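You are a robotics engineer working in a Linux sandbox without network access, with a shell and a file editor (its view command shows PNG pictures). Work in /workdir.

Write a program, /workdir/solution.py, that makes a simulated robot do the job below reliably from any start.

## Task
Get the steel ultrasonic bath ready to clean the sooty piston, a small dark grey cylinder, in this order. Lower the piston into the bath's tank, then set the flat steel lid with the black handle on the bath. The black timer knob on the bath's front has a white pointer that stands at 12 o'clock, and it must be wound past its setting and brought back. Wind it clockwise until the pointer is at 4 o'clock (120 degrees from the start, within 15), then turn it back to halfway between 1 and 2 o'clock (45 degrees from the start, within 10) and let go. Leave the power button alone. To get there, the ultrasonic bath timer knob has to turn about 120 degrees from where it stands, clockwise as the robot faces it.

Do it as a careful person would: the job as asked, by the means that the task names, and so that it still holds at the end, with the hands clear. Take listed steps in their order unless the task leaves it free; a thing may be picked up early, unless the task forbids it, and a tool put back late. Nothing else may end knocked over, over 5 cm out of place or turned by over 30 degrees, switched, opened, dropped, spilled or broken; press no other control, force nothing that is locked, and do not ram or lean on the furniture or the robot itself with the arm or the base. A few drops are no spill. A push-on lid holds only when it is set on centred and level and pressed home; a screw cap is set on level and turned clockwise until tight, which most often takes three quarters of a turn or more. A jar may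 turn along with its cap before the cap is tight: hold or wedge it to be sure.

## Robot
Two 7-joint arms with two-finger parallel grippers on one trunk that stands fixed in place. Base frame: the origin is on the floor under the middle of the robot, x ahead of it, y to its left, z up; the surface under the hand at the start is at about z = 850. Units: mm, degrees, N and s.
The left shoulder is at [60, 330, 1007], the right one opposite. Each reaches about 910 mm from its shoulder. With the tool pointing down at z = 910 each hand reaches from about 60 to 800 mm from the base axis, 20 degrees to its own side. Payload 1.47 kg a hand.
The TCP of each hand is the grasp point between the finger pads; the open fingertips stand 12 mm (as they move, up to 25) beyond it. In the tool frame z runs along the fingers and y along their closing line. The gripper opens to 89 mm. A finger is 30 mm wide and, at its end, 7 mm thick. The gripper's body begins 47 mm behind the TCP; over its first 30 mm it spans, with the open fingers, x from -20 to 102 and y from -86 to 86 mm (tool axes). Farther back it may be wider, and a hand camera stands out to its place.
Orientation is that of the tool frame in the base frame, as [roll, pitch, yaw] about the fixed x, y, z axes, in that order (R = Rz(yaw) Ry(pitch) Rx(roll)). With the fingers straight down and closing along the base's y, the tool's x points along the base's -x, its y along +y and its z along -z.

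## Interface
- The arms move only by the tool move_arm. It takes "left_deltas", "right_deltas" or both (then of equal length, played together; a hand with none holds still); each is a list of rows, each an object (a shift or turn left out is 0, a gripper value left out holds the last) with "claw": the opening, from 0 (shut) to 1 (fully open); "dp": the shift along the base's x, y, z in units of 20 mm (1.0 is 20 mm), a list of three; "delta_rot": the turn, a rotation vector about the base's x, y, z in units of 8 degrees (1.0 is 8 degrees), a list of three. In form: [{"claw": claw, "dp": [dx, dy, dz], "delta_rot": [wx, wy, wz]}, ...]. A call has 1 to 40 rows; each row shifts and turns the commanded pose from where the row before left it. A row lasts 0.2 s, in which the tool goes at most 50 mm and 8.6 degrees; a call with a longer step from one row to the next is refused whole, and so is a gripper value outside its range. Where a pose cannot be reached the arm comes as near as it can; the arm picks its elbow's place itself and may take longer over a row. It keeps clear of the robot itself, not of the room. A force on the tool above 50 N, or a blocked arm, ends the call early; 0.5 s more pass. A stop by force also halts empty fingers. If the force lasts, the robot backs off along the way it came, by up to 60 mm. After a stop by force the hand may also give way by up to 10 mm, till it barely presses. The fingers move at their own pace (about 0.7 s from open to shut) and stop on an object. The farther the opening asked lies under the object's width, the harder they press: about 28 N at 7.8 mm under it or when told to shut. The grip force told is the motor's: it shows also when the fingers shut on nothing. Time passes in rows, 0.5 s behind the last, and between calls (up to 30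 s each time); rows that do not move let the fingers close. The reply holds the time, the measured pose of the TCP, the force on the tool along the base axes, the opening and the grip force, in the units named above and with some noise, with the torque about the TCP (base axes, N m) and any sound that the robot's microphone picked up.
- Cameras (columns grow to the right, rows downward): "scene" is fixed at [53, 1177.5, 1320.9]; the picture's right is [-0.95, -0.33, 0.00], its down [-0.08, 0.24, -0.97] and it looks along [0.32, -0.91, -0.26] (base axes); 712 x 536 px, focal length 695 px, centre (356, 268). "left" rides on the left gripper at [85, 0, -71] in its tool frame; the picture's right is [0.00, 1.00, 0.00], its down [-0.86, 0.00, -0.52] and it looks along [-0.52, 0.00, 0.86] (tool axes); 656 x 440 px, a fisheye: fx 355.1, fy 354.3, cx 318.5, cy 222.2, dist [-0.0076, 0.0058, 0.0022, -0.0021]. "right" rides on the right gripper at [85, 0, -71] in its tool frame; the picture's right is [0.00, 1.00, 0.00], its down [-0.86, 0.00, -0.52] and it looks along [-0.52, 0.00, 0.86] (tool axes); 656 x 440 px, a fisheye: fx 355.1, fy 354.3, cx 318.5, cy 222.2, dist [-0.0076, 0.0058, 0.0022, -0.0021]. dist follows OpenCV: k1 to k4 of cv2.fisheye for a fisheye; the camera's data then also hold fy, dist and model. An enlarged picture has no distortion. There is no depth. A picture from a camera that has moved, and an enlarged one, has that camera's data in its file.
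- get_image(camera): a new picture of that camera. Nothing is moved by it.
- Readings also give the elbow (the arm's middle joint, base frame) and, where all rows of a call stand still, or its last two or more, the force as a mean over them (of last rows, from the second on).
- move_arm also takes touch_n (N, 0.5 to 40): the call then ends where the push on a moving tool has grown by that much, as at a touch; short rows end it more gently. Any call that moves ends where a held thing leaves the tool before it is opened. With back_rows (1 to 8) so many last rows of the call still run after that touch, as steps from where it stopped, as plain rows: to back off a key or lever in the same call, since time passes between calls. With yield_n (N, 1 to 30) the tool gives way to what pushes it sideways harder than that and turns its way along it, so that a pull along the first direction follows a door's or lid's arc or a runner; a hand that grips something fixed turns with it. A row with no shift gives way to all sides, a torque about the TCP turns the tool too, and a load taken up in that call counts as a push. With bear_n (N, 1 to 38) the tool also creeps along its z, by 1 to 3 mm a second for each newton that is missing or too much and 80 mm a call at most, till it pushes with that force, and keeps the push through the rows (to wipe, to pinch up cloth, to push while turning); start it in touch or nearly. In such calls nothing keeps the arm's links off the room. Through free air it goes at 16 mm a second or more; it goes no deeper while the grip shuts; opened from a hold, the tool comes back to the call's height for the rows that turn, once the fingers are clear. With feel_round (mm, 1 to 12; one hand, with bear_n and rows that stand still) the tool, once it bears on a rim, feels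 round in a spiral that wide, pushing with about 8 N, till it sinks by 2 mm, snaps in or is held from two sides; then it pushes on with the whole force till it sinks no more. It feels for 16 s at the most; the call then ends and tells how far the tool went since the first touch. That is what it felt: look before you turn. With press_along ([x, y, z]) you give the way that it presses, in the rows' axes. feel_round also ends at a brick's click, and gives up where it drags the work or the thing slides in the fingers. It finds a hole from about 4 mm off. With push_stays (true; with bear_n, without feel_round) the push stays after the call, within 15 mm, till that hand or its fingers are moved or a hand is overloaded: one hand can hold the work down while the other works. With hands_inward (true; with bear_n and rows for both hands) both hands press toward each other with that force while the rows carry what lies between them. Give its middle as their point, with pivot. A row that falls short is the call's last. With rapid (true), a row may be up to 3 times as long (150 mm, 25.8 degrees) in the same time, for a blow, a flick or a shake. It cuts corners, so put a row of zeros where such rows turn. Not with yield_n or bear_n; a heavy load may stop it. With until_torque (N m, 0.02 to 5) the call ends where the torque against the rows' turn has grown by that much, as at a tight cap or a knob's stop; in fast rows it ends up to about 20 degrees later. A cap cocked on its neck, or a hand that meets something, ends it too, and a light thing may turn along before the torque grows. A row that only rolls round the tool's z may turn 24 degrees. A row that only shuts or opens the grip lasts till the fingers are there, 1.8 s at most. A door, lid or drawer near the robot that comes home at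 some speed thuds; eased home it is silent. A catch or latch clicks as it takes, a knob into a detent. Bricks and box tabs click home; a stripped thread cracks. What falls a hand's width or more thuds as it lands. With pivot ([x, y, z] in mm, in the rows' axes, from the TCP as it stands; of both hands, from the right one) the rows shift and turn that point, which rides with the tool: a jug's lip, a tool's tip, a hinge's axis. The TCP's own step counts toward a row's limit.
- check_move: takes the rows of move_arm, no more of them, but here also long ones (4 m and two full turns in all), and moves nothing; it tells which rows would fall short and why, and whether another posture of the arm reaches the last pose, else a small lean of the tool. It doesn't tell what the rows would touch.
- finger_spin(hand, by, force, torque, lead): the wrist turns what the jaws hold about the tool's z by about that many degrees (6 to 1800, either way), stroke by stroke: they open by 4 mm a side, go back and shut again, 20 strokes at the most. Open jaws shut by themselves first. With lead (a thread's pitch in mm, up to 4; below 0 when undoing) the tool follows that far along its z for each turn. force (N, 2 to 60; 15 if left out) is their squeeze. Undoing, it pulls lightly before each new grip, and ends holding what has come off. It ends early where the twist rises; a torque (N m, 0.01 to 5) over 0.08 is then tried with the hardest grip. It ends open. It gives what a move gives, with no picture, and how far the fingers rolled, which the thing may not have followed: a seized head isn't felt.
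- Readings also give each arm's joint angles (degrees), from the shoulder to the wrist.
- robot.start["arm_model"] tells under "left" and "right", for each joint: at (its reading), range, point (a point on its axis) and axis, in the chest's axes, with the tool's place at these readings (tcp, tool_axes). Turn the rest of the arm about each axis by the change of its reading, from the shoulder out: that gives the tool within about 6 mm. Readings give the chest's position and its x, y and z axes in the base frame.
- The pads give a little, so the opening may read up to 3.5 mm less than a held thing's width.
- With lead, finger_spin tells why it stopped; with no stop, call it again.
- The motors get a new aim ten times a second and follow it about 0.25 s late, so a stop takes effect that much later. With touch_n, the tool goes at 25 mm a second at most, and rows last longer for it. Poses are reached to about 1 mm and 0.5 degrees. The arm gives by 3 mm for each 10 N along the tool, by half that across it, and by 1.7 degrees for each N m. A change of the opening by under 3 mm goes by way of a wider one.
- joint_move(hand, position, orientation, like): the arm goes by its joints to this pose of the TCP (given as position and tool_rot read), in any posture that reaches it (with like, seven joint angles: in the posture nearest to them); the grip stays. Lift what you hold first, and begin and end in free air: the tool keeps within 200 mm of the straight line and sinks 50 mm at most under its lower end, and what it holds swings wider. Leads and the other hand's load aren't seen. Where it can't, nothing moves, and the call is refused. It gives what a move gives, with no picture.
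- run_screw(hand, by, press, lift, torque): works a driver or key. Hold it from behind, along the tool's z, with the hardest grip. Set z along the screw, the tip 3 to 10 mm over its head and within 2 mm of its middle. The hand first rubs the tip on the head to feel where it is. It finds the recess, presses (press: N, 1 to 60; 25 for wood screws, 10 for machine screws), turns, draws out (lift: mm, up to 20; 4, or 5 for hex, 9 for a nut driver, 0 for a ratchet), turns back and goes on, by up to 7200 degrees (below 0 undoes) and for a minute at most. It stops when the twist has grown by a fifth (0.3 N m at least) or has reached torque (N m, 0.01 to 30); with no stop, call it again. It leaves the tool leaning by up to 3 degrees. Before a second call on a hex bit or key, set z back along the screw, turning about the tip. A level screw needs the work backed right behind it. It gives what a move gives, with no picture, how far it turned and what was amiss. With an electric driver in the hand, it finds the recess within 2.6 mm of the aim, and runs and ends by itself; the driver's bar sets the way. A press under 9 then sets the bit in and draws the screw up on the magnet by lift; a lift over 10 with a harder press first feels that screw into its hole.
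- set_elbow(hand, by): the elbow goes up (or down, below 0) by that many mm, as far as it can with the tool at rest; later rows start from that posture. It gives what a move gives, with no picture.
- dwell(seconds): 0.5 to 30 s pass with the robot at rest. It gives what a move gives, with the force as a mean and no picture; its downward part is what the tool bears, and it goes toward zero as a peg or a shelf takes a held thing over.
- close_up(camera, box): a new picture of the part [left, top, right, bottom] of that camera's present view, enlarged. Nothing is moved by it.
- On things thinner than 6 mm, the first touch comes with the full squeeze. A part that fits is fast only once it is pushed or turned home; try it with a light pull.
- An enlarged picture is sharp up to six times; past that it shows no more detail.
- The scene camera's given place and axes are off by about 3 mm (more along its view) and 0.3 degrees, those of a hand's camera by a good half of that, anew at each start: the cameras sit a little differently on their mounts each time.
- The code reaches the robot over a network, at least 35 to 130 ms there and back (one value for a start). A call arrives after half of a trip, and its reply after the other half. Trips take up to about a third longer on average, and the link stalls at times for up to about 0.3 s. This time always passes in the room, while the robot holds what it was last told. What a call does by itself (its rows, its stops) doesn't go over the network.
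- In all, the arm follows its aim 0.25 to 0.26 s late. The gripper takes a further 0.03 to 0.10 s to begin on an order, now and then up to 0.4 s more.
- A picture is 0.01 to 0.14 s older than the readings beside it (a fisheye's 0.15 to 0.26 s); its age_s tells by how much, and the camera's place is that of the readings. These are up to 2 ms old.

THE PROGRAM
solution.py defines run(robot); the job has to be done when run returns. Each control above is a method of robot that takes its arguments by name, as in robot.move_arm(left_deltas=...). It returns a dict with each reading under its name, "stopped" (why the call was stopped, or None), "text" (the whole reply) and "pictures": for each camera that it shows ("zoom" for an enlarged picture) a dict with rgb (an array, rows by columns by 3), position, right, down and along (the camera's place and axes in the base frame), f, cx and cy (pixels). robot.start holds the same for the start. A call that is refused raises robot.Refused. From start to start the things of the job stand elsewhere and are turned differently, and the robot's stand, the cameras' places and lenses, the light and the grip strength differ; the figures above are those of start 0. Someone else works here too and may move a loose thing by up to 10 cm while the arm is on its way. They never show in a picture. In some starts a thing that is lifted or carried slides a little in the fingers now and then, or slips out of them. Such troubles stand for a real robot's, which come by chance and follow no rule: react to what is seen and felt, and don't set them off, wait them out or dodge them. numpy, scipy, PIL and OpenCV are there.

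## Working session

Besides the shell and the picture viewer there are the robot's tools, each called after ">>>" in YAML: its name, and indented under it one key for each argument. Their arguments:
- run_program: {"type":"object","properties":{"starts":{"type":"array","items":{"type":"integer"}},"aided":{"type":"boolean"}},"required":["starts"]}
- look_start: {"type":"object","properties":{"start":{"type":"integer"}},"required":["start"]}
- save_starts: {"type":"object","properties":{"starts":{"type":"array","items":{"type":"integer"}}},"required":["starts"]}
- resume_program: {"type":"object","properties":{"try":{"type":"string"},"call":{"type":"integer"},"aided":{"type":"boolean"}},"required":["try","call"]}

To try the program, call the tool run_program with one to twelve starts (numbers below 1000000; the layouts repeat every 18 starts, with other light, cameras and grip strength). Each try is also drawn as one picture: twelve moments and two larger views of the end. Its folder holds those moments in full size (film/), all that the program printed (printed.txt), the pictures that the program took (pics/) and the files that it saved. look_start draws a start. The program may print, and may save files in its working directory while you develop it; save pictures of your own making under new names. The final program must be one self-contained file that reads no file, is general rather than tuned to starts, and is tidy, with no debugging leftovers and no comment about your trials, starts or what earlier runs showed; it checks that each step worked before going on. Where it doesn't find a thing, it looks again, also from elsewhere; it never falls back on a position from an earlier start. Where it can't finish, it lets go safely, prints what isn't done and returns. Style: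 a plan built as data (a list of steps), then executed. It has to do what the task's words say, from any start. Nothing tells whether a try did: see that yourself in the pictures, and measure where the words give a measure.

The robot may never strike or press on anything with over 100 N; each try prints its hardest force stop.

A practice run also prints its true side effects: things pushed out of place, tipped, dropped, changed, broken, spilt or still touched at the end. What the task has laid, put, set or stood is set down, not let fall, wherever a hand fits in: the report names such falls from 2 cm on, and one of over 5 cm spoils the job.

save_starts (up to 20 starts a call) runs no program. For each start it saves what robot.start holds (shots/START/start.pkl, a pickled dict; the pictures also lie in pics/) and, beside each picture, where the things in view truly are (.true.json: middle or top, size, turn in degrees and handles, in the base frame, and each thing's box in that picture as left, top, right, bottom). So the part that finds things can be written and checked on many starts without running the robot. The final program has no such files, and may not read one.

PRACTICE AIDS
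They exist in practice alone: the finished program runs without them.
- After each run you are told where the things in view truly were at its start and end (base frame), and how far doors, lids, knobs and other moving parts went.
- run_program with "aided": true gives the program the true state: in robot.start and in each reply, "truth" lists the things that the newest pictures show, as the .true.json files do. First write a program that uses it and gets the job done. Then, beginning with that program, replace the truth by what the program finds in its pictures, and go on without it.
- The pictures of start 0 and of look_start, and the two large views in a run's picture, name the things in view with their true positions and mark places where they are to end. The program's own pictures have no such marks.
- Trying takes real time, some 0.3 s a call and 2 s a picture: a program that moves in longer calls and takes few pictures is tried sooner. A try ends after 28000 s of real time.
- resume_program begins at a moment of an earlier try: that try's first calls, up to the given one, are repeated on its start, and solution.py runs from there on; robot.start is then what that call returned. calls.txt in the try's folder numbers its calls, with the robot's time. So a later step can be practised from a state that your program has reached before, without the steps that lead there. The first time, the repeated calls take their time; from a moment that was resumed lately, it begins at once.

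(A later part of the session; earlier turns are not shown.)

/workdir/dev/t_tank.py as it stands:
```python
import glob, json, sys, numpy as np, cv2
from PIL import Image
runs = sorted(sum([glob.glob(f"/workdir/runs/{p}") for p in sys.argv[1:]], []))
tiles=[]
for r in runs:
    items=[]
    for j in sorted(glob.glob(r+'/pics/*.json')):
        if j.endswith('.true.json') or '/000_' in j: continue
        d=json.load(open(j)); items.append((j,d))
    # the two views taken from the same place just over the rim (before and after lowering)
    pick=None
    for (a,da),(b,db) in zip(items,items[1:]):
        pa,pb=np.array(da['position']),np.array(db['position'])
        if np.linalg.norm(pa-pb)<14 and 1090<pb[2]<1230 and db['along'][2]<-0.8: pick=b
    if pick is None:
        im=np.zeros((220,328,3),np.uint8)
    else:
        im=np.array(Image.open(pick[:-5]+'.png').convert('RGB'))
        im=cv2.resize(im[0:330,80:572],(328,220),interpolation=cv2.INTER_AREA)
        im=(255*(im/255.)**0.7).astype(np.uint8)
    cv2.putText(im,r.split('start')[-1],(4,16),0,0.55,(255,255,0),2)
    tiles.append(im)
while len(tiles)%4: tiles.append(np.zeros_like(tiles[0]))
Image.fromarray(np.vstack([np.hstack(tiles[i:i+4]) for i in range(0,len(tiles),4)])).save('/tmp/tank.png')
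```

View /tmp/tank.png

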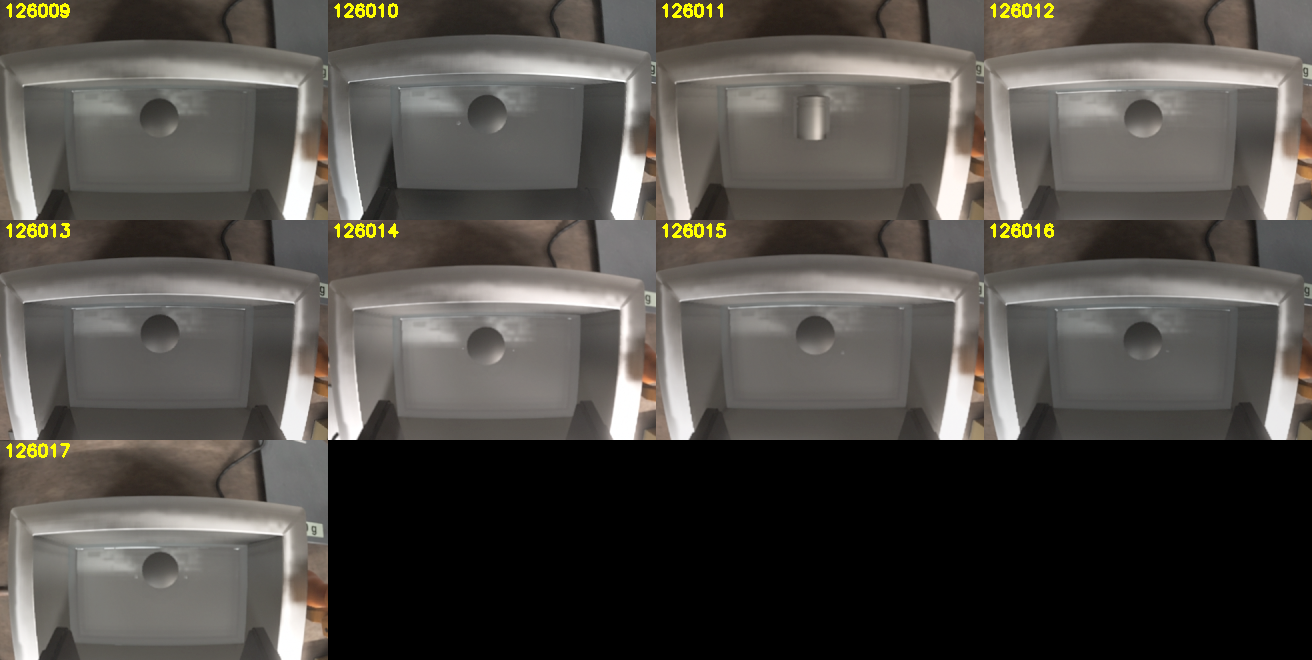

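>>> run_program:
  starts: [144000,144001,144002,144003,144004,144005,144006,144007,144008]

```text
start 144000: the program ran to its end; ended at 352 s after 165 calls; force stops 0; side effects: none; picture: runs/050_start144000/film.png
truly, at the start (base frame, mm): sooty piston middle [229.0, 7.0, 873.0], turned 47.0 degrees; bath lid middle [325.0, 492.0, 866.0], turned -105.0 degrees; ultrasonic bath middle [650.0, 160.0, 940.0], turned -90.0 degrees; ultrasonic bath timer knob middle [553.0, 126.0, 882.0], turned to 0.0 degrees (shut 0.0, open 270.0); degreaser bottle trigger middle [640.0, 9.0, 1030.0], turned to -0.0 degrees (shut 0.0, open 20.0); new spark plug middle [510.0, -30.0, 894.0], turned -90.0 degrees; brass jet block middle [350.0, -180.0, 858.0], turned -90.0 degrees; spark plug stand middle [510.0, -30.0, 861.0], turned -90.0 degrees; new air filter middle [500.0, -200.0, 877.0], turned -86.0 degrees; degreaser bottle middle [650.0, -20.0, 962.0], turned -70.0 degrees
truly, at the end (base frame, mm): bath lid middle [648.0, 157.0, 1046.0], turned -90.0 degrees; ultrasonic bath middle [649.0, 159.0, 940.0], turned -90.0 degrees; ultrasonic bath timer knob middle [553.0, 126.0, 882.0], turned to 42.7 degrees (shut 0.0, open 270.0); degreaser bottle trigger middle [640.0, 9.0, 1030.0], turned to -0.0 degrees (shut 0.0, open 20.0); ultrasonic bath power button middle [559.0, 65.0, 876.0], slid to -0.0 (shut 0.0, open 2.0); new spark plug middle [510.0, -30.0, 894.0], turned -90.0 degrees; spare sprocket middle [350.0, -650.0, 852.0], turned -90.0 degrees; spark plug stand middle [510.0, -30.0, 861.0], turned -90.0 degrees; sponge middle [350.0, -500.0, 866.0]; degreaser bottle middle [650.0, -20.0, 962.0], turned -70.0 degrees; brass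 jet block middle [350.0, -180.0, 858.0], turned -90.0 degrees; new air filter middle [500.0, -200.0, 877.0], turned -86.0 degrees
truly, parts that move: ultrasonic bath timer knob turns from 0 (shut) to 270 (open) degrees: 0 at the start, 0 to 116.6 on the way, 42.7 at the end; degreaser bottle trigger turns from 0 (shut) to 20 (open) degrees: -0 at the start, -0 to -0 on the way, -0 at the end; ultrasonic bath power button slides from 0 (shut) to 2 (open) mm: -0 at the start, -0 to -0 on the way, -0 at the end; bottom third small-parts cabinet drawer slides from 0 (shut) to 125 (open) mm: 0 at the start, 0 to 0 on the way, 0 at the end; bottom second small-parts cabinet drawer slides from 0 (shut) to 125 (open) mm: 0 at the start, 0 to 0 on the way, 0 at the end; bottom right small-parts cabinet drawer slides from 0 (shut) to 125 (open) mm: 0 at the start, 0 to 0 on the way, 0 at the end; vice jaw slides from 0 (shut) to 80 (open) mm: 0 at the start, 0 to 0 on the way, 0 at the end; kitchen scale tare button slides from 0 (shut) to 2 (open) mm: -0 at the start, -0 to -0 on the way, -0 at the end
Could not lower the piston into the tank: it slipped out of the left hand.
Could not see the piston in the tank: the piston is not to be seen in the tank.
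Could not pick up the piston: it slipped out of the left hand.
Done: the piston is in the tank, the lid is on and the timer is set.

start 144001: the program ran to its end; ended at 211 s after 97 calls; force stops 0; side effects: none; picture: runs/050_start144001/film.png
truly, at the start (base frame, mm): sooty piston middle [279.0, -201.0, 873.0], turned 35.0 degrees; bath lid middle [330.0, 341.0, 866.0], turned -171.0 degrees; ultrasonic bath middle [650.0, 160.0, 940.0], turned -90.0 degrees; ultrasonic bath timer knob middle [553.0, 126.0, 882.0], turned to 0.0 degrees (shut 0.0, open 270.0); degreaser bottle trigger middle [640.0, 9.0, 1030.0], turned to -0.0 degrees (shut 0.0, open 20.0); brass jet block middle [350.0, -180.0, 858.0], turned -90.0 degrees; new spark plug middle [510.0, -30.0, 894.0], turned -90.0 degrees; new air filter middle [500.0, -200.0, 877.0], turned -86.0 degrees
truly, at the end (base frame, mm): bath lid middle [651.0, 160.0, 1046.0], turned -90.0 degrees; ultrasonic bath middle [649.0, 160.0, 940.0], turned -90.0 degrees; ultrasonic bath timer knob middle [553.0, 126.0, 882.0], turned to 44.4 degrees (shut 0.0, open 270.0); degreaser bottle trigger middle [640.0, 9.0, 1030.0], turned to -0.0 degrees (shut 0.0, open 20.0); ultrasonic bath power button middle [559.0, 65.0, 876.0], slid to -0.0 (shut 0.0, open 2.0); new spark plug middle [510.0, -30.0, 894.0], turned -90.0 degrees; spare sprocket middle [350.0, -650.0, 852.0], turned -90.0 degrees; spark plug stand middle [510.0, -30.0, 861.0], turned -90.0 degrees; sponge middle [350.0, -500.0, 866.0]; degreaser bottle middle [650.0, -20.0, 962.0], turned -70.0 degrees; new air filter middle [500.0, -200.0, 877.0], turned -86.0 degrees; brass jet block middle [350.0, -180.0, 858.0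], turned -90.0 degrees
truly, parts that move: ultrasonic bath timer knob turns from 0 (shut) to 270 (open) degrees: 0 at the start, 0 to 121 on the way, 44.4 at the end; degreaser bottle trigger turns from 0 (shut) to 20 (open) degrees: -0 at the start, -0 to -0 on the way, -0 at the end; ultrasonic bath power button slides from 0 (shut) to 2 (open) mm: -0 at the start, -0 to -0 on the way, -0 at the end; bottom third small-parts cabinet drawer slides from 0 (shut) to 125 (open) mm: 0 at the start, 0 to 0 on the way, 0 at the end; bottom second small-parts cabinet drawer slides from 0 (shut) to 125 (open) mm: 0 at the start, 0 to 0 on the way, 0 at the end; kitchen scale tare button slides from 0 (shut) to 2 (open) mm: -0 at the start, -0 to -0 on the way, -0 at the end; vice jaw slides from 0 (shut) to 80 (open) mm: 0 at the start, 0 to 0 on the way, 0 at the end; vice screw bar turns from 0 (shut) to 200 (open) degrees: 0 at the start, 0 to 0 on the way, 0 at the end
Done: the piston is in the tank, the lid is on and the timer is set.

start 144002: the program ran to its end; ended at 209 s after 98 calls; force stops 0; side effects: none; picture: runs/050_start144002/film.png
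truly, at the start (base frame, mm): sooty piston middle [260.0, -27.0, 873.0], turned 154.0 degrees; bath lid middle [315.0, 439.0, 866.0], turned 51.0 degrees; ultrasonic bath middle [650.0, 160.0, 940.0], turned -90.0 degrees; ultrasonic bath timer knob middle [553.0, 126.0, 882.0], turned to 0.0 degrees (shut 0.0, open 270.0); degreaser bottle trigger middle [640.0, 9.0, 1030.0], turned to -0.0 degrees (shut 0.0, open 20.0); brass jet block middle [350.0, -180.0, 858.0], turned -90.0 degrees; new spark plug middle [510.0, -30.0, 894.0], turned -90.0 degrees; spark plug stand middle [510.0, -30.0, 861.0], turned -90.0 degrees; new air filter middle [500.0, -200.0, 877.0], turned -86.0 degrees
truly, at the end (base frame, mm): bath lid middle [647.0, 157.0, 1046.0], turned 90.0 degrees; ultrasonic bath middle [649.0, 160.0, 940.0], turned -90.0 degrees; ultrasonic bath timer knob middle [553.0, 126.0, 882.0], turned to 45.3 degrees (shut 0.0, open 270.0); degreaser bottle trigger middle [640.0, 9.0, 1030.0], turned to -0.0 degrees (shut 0.0, open 20.0); ultrasonic bath power button middle [559.0, 65.0, 876.0], slid to -0.0 (shut 0.0, open 2.0); new spark plug middle [510.0, -30.0, 894.0], turned -90.0 degrees; spare sprocket middle [350.0, -650.0, 852.0], turned -90.0 degrees; spark plug stand middle [510.0, -30.0, 861.0], turned -90.0 degrees; sponge middle [350.0, -500.0, 866.0]; degreaser bottle middle [650.0, -20.0, 962.0], turned -70.0 degrees; spindle nut middle [648.0, 316.0, 859.0], turned 170.0 degrees; new air filter middle [500.0, -200.0, 877.0], turned -86.0 degrees
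truly, parts that move: ultrasonic bath timer knob turns from 0 (shut) to 270 (open) degrees: 0 at the start, 0 to 118.4 on the way, 45.3 at the end; degreaser bottle trigger turns from 0 (shut) to 20 (open) degrees: -0 at the start, -0 to -0 on the way, -0 at the end; ultrasonic bath power button slides from 0 (shut) to 2 (open) mm: -0 at the start, -0 to -0 on the way, -0 at the end; bottom third small-parts cabinet drawer slides from 0 (shut) to 125 (open) mm: 0 at the start, 0 to 0 on the way, 0 at the end; bottom second small-parts cabinet drawer slides from 0 (shut) to 125 (open) mm: 0 at the start, 0 to 0 on the way, 0 at the end; bottom right small-parts cabinet drawer slides from 0 (shut) to 125 (open) mm: 0 at the start, 0 to 0 on the way, 0 at the end; vice jaw slides from 0 (shut) to 80 (open) mm: 0 at the start, 0 to 0 on the way, 0 at the end; vice screw bar turns from 0 (shut) to 200 (open) degrees: 0 at the start, 0 to 0 on the way, 0 at the end
Done: the piston is in the tank, the lid is on and the timer is set.

start 144003: the program ran to its end; ended at 201 s after 97 calls; force stops 0; side effects: none; picture: runs/050_start144003/film.png
truly, at the start (base frame, mm): sooty piston middle [529.0, -73.0, 873.0], turned 54.0 degrees; bath lid middle [560.0, 333.0, 866.0], turned 19.0 degrees; ultrasonic bath middle [750.0, 60.0, 940.0], turned -90.0 degrees; ultrasonic bath timer knob middle [653.0, 26.0, 882.0], turned to 0.0 degrees (shut 0.0, open 270.0)
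truly, at the end (base frame, mm): bath lid middle [749.0, 57.0, 1046.0], turned 90.0 degrees; ultrasonic bath middle [749.0, 60.0, 940.0], turned -90.0 degrees; ultrasonic bath timer knob middle [653.0, 26.0, 882.0], turned to 45.3 degrees (shut 0.0, open 270.0); degreaser bottle trigger middle [739.0, -91.0, 1030.0], turned to -0.0 degrees (shut 0.0, open 20.0); ultrasonic bath power button middle [659.0, -35.0, 876.0], slid to -0.0 (shut 0.0, open 2.0); new spark plug middle [610.0, -130.0, 894.0], turned -90.0 degrees; spark plug stand middle [610.0, -130.0, 861.0], turned -90.0 degrees; degreaser bottle middle [750.0, -120.0, 962.0], turned -70.0 degrees; sponge middle [450.0, -600.0, 866.0]; spare sprocket middle [450.0, -750.0, 852.0], turned -90.0 degrees; brass jet block middle [450.0, -280.0, 858.0], turned -90.0 degrees; new air filter middle [600.0, -300.0, 877.0], turned -86.0 degrees
truly, parts that move: ultrasonic bath timer knob turns from 0 (shut) to 270 (open) degrees: 0 at the start, 0 to 118.3 on the way, 45.3 at the end; degreaser bottle trigger turns from 0 (shut) to 20 (open) degrees: -0 at the start, -0 to -0 on the way, -0 at the end; ultrasonic bath power button slides from 0 (shut) to 2 (open) mm: -0 at the start, -0 to -0 on the way, -0 at the end; kitchen scale tare button slides from 0 (shut) to 2 (open) mm: -0 at the start, -0 to -0 on the way, -0 at the end; bottom third small-parts cabinet drawer slides from 0 (shut) to 125 (open) mm: 0 at the start, 0 to 0 on the way, 0 at the end; bottom second small-parts cabinet drawer slides from 0 (shut) to 125 (open) mm: 0 at the start, 0 to 0 on the way, 0 at the end; bottom right small-parts cabinet drawer slides from 0 (shut) to 125 (open) mm: 0 at the start, 0 to 0 on the way, 0 at the end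; vice jaw slides from 0 (shut) to 80 (open) mm: 0 at the start, 0 to 0 on the way, 0 at the end
Done: the piston is in the tank, the lid is on and the timer is set.

start 144004: the program ran to its end; ended at 238 s after 113 calls; force stops 0; side effects: none; picture: runs/050_start144004/film.png
truly, at the start (base frame, mm): sooty piston middle [544.0, -146.0, 873.0], turned 86.0 degrees; bath lid middle [476.0, 157.0, 866.0], turned -12.0 degrees; ultrasonic bath middle [749.0, -40.0, 940.0], turned -90.0 degrees; ultrasonic bath timer knob middle [653.0, -74.0, 882.0], turned to 0.0 degrees (shut 0.0, open 270.0)
truly, at the end (base frame, mm): bath lid middle [750.0, -44.0, 1046.0], turned -89.0 degrees; ultrasonic bath middle [749.0, -40.0, 940.0], turned -90.0 degrees; ultrasonic bath timer knob middle [653.0, -74.0, 882.0], turned to 43.9 degrees (shut 0.0, open 270.0); degreaser bottle trigger middle [739.0, -191.0, 1030.0], turned to -0.0 degrees (shut 0.0, open 20.0); ultrasonic bath power button middle [659.0, -135.0, 876.0], slid to -0.0 (shut 0.0, open 2.0); new spark plug middle [610.0, -230.0, 894.0], turned -90.0 degrees; spark plug stand middle [610.0, -230.0, 861.0], turned -90.0 degrees; degreaser bottle middle [750.0, -220.0, 962.0], turned -70.0 degrees; sponge middle [450.0, -700.0, 866.0]; spindle nut middle [748.0, 116.0, 859.0], turned 170.0 degrees; brass jet block middle [450.0, -380.0, 858.0], turned -90.0 degrees; new air filter middle [600.0, -400.0, 877.0], turned -86.0 degrees; spare sprocket middle [450.0, -850.0, 852.0], turned -90.0 degrees
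truly, parts that move: ultrasonic bath timer knob turns from 0 (shut) to 270 (open) degrees: 0 at the start, 0 to 118.8 on the way, 43.9 at the end; vice jaw slides from 0 (shut) to 80 (open) mm: 0 at the start, 0 to 0 on the way, 0 at the end; vice screw bar turns from 0 (shut) to 200 (open) degrees: 0 at the start, 0 to 0 on the way, 0 at the end; degreaser bottle trigger turns from 0 (shut) to 20 (open) degrees: -0 at the start, -0 to -0 on the way, -0 at the end; ultrasonic bath power button slides from 0 (shut) to 2 (open) mm: -0 at the start, -0 to -0 on the way, -0 at the end; kitchen scale tare button slides from 0 (shut) to 2 (open) mm: -0 at the start, -0 to -0 on the way, -0 at the end; bottom third small-parts cabinet drawer slides from 0 (shut) to 125 (open) mm: 0 at the start, 0 to 0 on the way, 0 at the end; bottom second small-parts cabinet drawer slides from 0 (shut) to 125 (open) mm: 0 at the start, 0 to 0 on the way, 0 at the end
Could not pick up the piston: the piston is not between the fingers.
Done: the piston is in the tank, the lid is on and the timer is set.

start 144005: the program ran to its end; ended at 210 s after 97 calls; force stops 0; side effects: none; picture: runs/050_start144005/film.png
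truly, at the start (base frame, mm): sooty piston middle [463.0, -141.0, 873.0], turned -74.0 degrees; bath lid middle [429.0, 639.0, 866.0], turned -94.0 degrees; ultrasonic bath middle [700.0, 310.0, 940.0], turned -90.0 degrees; ultrasonic bath timer knob middle [603.0, 276.0, 882.0], turned to 0.0 degrees (shut 0.0, open 270.0); brass jet block middle [400.0, -30.0, 858.0], turned -90.0 degrees; new air filter middle [550.0, -50.0, 877.0], turned -86.0 degrees; new spark plug middle [560.0, 120.0, 894.0], turned -90.0 degrees
truly, at the end (base frame, mm): bath lid middle [699.0, 311.0, 1046.0], turned -90.0 degrees; ultrasonic bath middle [699.0, 310.0, 940.0], turned -90.0 degrees; ultrasonic bath timer knob middle [603.0, 276.0, 882.0], turned to 43.9 degrees (shut 0.0, open 270.0); degreaser bottle trigger middle [690.0, 159.0, 1030.0], turned to -0.0 degrees (shut 0.0, open 20.0); ultrasonic bath power button middle [609.0, 215.0, 876.0], slid to -0.0 (shut 0.0, open 2.0); new spark plug middle [560.0, 120.0, 894.0], turned -90.0 degrees; spark plug stand middle [560.0, 120.0, 861.0], turned -90.0 degrees; degreaser bottle middle [700.0, 130.0, 962.0], turned -70.0 degrees; spare sprocket middle [400.0, -500.0, 852.0], turned -90.0 degrees; old spark plug middle [423.0, -864.0, 969.0], turned -84.0 degrees; rusty footrest bar middle [382.0, -873.0, 859.0], turned -90.0 degrees; brass jet block middle [400.0, -30.0, 858.0], turned -90.0 degrees; new air filter middle [550.0, -50.0, 877.0], turned -86.0 degrees; sponge middle [400.0, -350.0, 866.0]
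truly, parts that move: ultrasonic bath timer knob turns from 0 (shut) to 270 (open) degrees: 0 at the start, 0 to 120.4 on the way, 43.9 at the end; degreaser bottle trigger turns from 0 (shut) to 20 (open) degrees: -0 at the start, -0 to -0 on the way, -0 at the end; kitchen scale tare button slides from 0 (shut) to 2 (open) mm: -0 at the start, -0 to -0 on the way, -0 at the end; ultrasonic bath power button slides from 0 (shut) to 2 (open) mm: -0 at the start, -0 to -0 on the way, -0 at the end; bottom third small-parts cabinet drawer slides from 0 (shut) to 125 (open) mm: 0 at the start, 0 to 0 on the way, 0 at the end; bottom second small-parts cabinet drawer slides from 0 (shut) to 125 (open) mm: 0 at the start, 0 to 0 on the way, 0 at the end; bottom right small-parts cabinet drawer slides from 0 (shut) to 125 (open) mm: 0 at the start, 0 to 0 on the way, 0 at the end; vice jaw slides from 0 (shut) to 80 (open) mm: 0 at the start, 0 to 0 on the way, 0 at the end
Done: the piston is in the tank, the lid is on and the timer is set.

start 144006: the program ran to its end; ended at 223 s after 100 calls; force stops 0; side effects: none; picture: runs/050_start144006/film.png
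truly, at the start (base frame, mm): sooty piston middle [315.0, -278.0, 873.0], turned 21.0 degrees; bath lid middle [389.0, 208.0, 866.0], turned 98.0 degrees; ultrasonic bath middle [650.0, -140.0, 940.0], turned -90.0 degrees; ultrasonic bath timer knob middle [553.0, -174.0, 882.0], turned to 0.0 degrees (shut 0.0, open 270.0); spindle nut middle [648.0, 16.0, 859.0], turned 170.0 degrees; degreaser bottle trigger middle [640.0, -291.0, 1030.0], turned to -0.0 degrees (shut 0.0, open 20.0); wheel spindle middle [644.0, 110.0, 859.0], turned -88.0 degrees; bottom left small-parts cabinet drawer middle [895.0, 45.0, 1299.0], slid to 0.0 (shut 0.0, open 125.0); bottom second small-parts cabinet drawer middle [895.0, -52.0, 1299.0], slid to 0.0 (shut 0.0, open 125.0)
truly, at the end (base frame, mm): bath lid middle [652.0, -139.0, 1046.0], turned 90.0 degrees; ultrasonic bath middle [649.0, -140.0, 940.0], turned -90.0 degrees; ultrasonic bath timer knob middle [553.0, -174.0, 882.0], turned to 44.7 degrees (shut 0.0, open 270.0); degreaser bottle trigger middle [640.0, -291.0, 1030.0], turned to -0.0 degrees (shut 0.0, open 20.0); ultrasonic bath power button middle [559.0, -235.0, 876.0], slid to -0.0 (shut 0.0, open 2.0); new spark plug middle [510.0, -330.0, 894.0], turned -90.0 degrees; spark plug stand middle [510.0, -330.0, 861.0], turned -90.0 degrees; degreaser bottle middle [650.0, -320.0, 962.0], turned -70.0 degrees; brass jet block middle [350.0, -480.0, 858.0], turned -90.0 degrees; sponge middle [350.0, -800.0, 866.0]; open grease tin middle [510.0, -640.0, 868.0], turned -90.0 degrees; new air filter middle [500.0, -500.0, 877.0], turned -86.0 degrees
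truly, parts that move: ultrasonic bath timer knob turns from 0 (shut) to 270 (open) degrees: 0 at the start, 0 to 120.9 on the way, 44.7 at the end; degreaser bottle trigger turns from 0 (shut) to 20 (open) degrees: -0 at the start, -0 to -0 on the way, -0 at the end; bottom left small-parts cabinet drawer slides from 0 (shut) to 125 (open) mm: 0 at the start, 0 to 0 on the way, 0 at the end; bottom second small-parts cabinet drawer slides from 0 (shut) to 125 (open) mm: 0 at the start, 0 to 0 on the way, 0 at the end; vice jaw slides from 0 (shut) to 80 (open) mm: 0 at the start, 0 to 0 on the way, 0 at the end; vice screw bar turns from 0 (shut) to 200 (open) degrees: 0 at the start, 0 to 0 on the way, 0 at the end; ultrasonic bath power button slides from 0 (shut) to 2 (open) mm: -0 at the start, -0 to -0 on the way, -0 at the end; bottom third small-parts cabinet drawer slides from 0 (shut) to 125 (open) mm: 0 at the start, 0 to 0 on the way, 0 at the end
Done: the piston is in the tank, the lid is on and the timer is set.

start 144007: the program ran to its end; ended at 215 s after 97 calls; force stops 0; side effects: none; picture: runs/050_start144007/film.png
truly, at the start (base frame, mm): sooty piston middle [369.0, -203.0, 873.0], turned 88.0 degrees; bath lid middle [375.0, 594.0, 866.0], turned -155.0 degrees; ultrasonic bath middle [700.0, 210.0, 940.0], turned -90.0 degrees; ultrasonic bath timer knob middle [603.0, 176.0, 882.0], turned to 0.0 degrees (shut 0.0, open 270.0); brass jet block middle [400.0, -130.0, 858.0], turned -90.0 degrees; new spark plug middle [560.0, 20.0, 894.0], turned -90.0 degrees; new air filter middle [550.0, -150.0, 877.0], turned -86.0 degrees; degreaser bottle trigger middle [690.0, 59.0, 1030.0], turned to -0.0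 degrees (shut 0.0, open 20.0)
truly, at the end (base frame, mm): bath lid middle [699.0, 207.0, 1046.0], turned -90.0 degrees; ultrasonic bath middle [699.0, 209.0, 940.0], turned -90.0 degrees; ultrasonic bath timer knob middle [603.0, 176.0, 882.0], turned to 43.0 degrees (shut 0.0, open 270.0); degreaser bottle trigger middle [690.0, 59.0, 1030.0], turned to -0.0 degrees (shut 0.0, open 20.0); ultrasonic bath power button middle [609.0, 115.0, 876.0], slid to -0.0 (shut 0.0, open 2.0); new spark plug middle [560.0, 20.0, 894.0], turned -90.0 degrees; spark plug stand middle [560.0, 20.0, 861.0], turned -90.0 degrees; degreaser bottle middle [700.0, 30.0, 962.0], turned -70.0 degrees; spare sprocket middle [400.0, -600.0, 852.0], turned -90.0 degrees; sponge middle [400.0, -450.0, 866.0]; brass jet block middle [400.0, -130.0, 858.0], turned -90.0 degrees; new air filter middle [550.0, -150.0, 877.0], turned -86.0 degrees; old spark plug middle [423.0, -964.0, 969.0], turned -84.0 degrees
truly, parts that move: ultrasonic bath timer knob turns from 0 (shut) to 270 (open) degrees: 0 at the start, 0 to 120.9 on the way, 43 at the end; degreaser bottle trigger turns from 0 (shut) to 20 (open) degrees: -0 at the start, -0 to -0 on the way, -0 at the end; ultrasonic bath power button slides from 0 (shut) to 2 (open) mm: -0 at the start, -0 to -0 on the way, -0 at the end; bottom third small-parts cabinet drawer slides from 0 (shut) to 125 (open) mm: 0 at the start, 0 to 0 on the way, 0 at the end; bottom second small-parts cabinet drawer slides from 0 (shut) to 125 (open) mm: 0 at the start, 0 to 0 on the way, 0 at the end; bottom right small-parts cabinet drawer slides from 0 (shut) to 125 (open) mm: 0 at the start, 0 to 0 on the way, 0 at the end; kitchen scale tare button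 slides from 0 (shut) to 2 (open) mm: -0 at the start, -0 to -0 on the way, -0 at the end; vice jaw slides from 0 (shut) to 80 (open) mm: 0 at the start, 0 to 0 on the way, 0 at the end
Done: the piston is in the tank, the lid is on and the timer is set.

start 144008: the program ran to its end; ended at 287 s after 129 calls; force stops 0; side effects: none; picture: runs/050_start144008/film.png
truly, at the start (base frame, mm): sooty piston middle [248.0, -206.0, 873.0], turned -92.0 degrees; bath lid middle [308.0, 113.0, 866.0], turned 98.0 degrees; ultrasonic bath middle [649.0, -140.0, 940.0], turned -90.0 degrees; ultrasonic bath timer knob middle [553.0, -174.0, 882.0], turned to 0.0 degrees (shut 0.0, open 270.0); spindle nut middle [648.0, 16.0, 859.0], turned 170.0 degrees; wheel spindle middle [644.0, 110.0, 859.0], turned -88.0 degrees; M8 x 30 bolt middle [894.0, 45.0, 1287.0], turned 0.0 degrees; degreaser bottle trigger middle [639.0, -291.0, 1030.0], turned to -0.0 degrees (shut 0.0, open 20.0); bottom left small-parts cabinet drawer middle [895.0, 45.0, 1299.0], slid to 0.0 (shut 0.0, open 125.0)
truly, at the end (base frame, mm): bath lid middle [649.0, -138.0, 1046.0], turned 90.0 degrees; ultrasonic bath middle [649.0, -141.0, 940.0], turned -90.0 degrees; ultrasonic bath timer knob middle [553.0, -174.0, 882.0], turned to 45.6 degrees (shut 0.0, open 270.0); degreaser bottle trigger middle [639.0, -291.0, 1030.0], turned to -0.0 degrees (shut 0.0, open 20.0); ultrasonic bath power button middle [559.0, -235.0, 876.0], slid to -0.0 (shut 0.0, open 2.0); new spark plug middle [510.0, -330.0, 894.0], turned -90.0 degrees; spark plug stand middle [510.0, -330.0, 861.0], turned -90.0 degrees; degreaser bottle middle [650.0, -320.0, 962.0], turned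 -70.0 degrees; brass jet block middle [350.0, -480.0, 858.0], turned -90.0 degrees; sponge middle [350.0, -800.0, 866.0]; open grease tin middle [510.0, -640.0, 868.0], turned -90.0 degrees; new air filter middle [500.0, -500.0, 877.0], turned -86.0 degrees
truly, parts that move: ultrasonic bath timer knob turns from 0 (shut) to 270 (open) degrees: 0 at the start, 0 to 121.5 on the way, 45.6 at the end; degreaser bottle trigger turns from 0 (shut) to 20 (open) degrees: -0 at the start, -0 to -0 on the way, -0 at the end; bottom left small-parts cabinet drawer slides from 0 (shut) to 125 (open) mm: 0 at the start, 0 to 0 on the way, 0 at the end; vice jaw slides from 0 (shut) to 80 (open) mm: 0 at the start, 0 to 0 on the way, 0 at the end; vice screw bar turns from 0 (shut) to 200 (open) degrees: 0 at the start, 0 to 0 on the way, 0 at the end; ultrasonic bath power button slides from 0 (shut) to 2 (open) mm: -0 at the start, -0 to -0 on the way, -0 at the end; bottom third small-parts cabinet drawer slides from 0 (shut) to 125 (open) mm: 0 at the start, 0 to 0 on the way, 0 at the end; bottom second small-parts cabinet drawer slides from 0 (shut) to 125 (open) mm: 0 at the start, 0 to 0 on the way, 0 at the end
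Could not pick up the lid: the lid is not under the fingers.
Done: the piston is in the tank, the lid is on and the timer is set.
```

```bash
cd /workdir; python dev/t_tank.py '050_start*'; cmp solution.py runs/050_start144008/solution.py && cmp solution.py runs/049_start126009/solution.py && echo same; grep -c "" solution.py; grep -nE "DEV|truth|open\(" solution.py
```

```text
same
1390
```

View /tmp/tank.png

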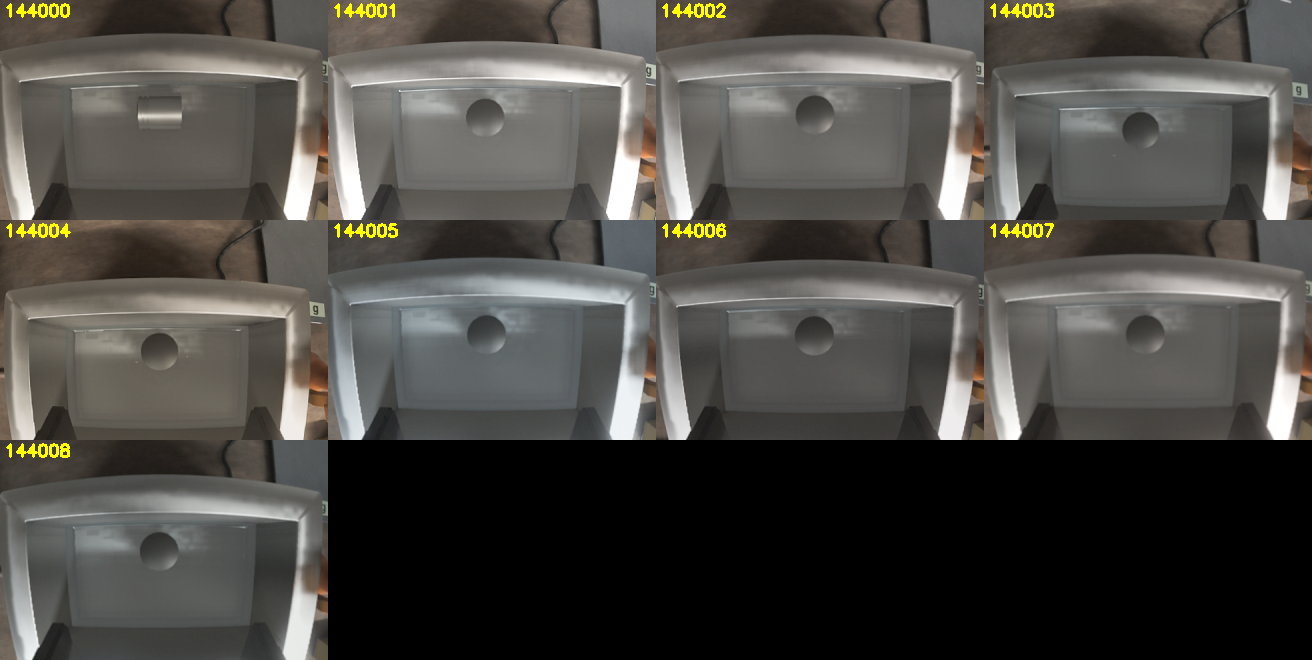

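View /workdir/runs/050_start144000/film.png

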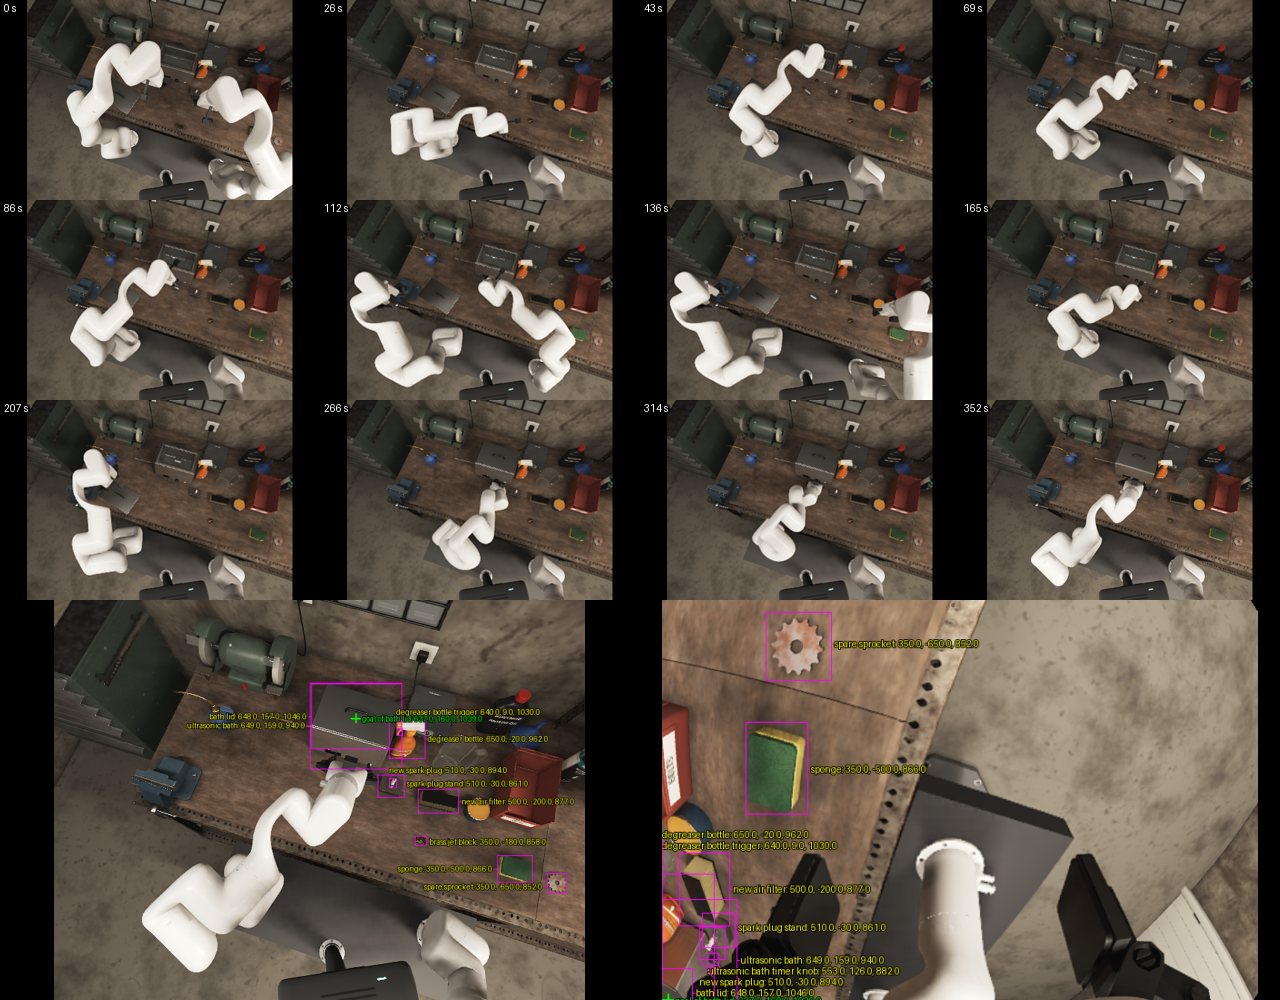

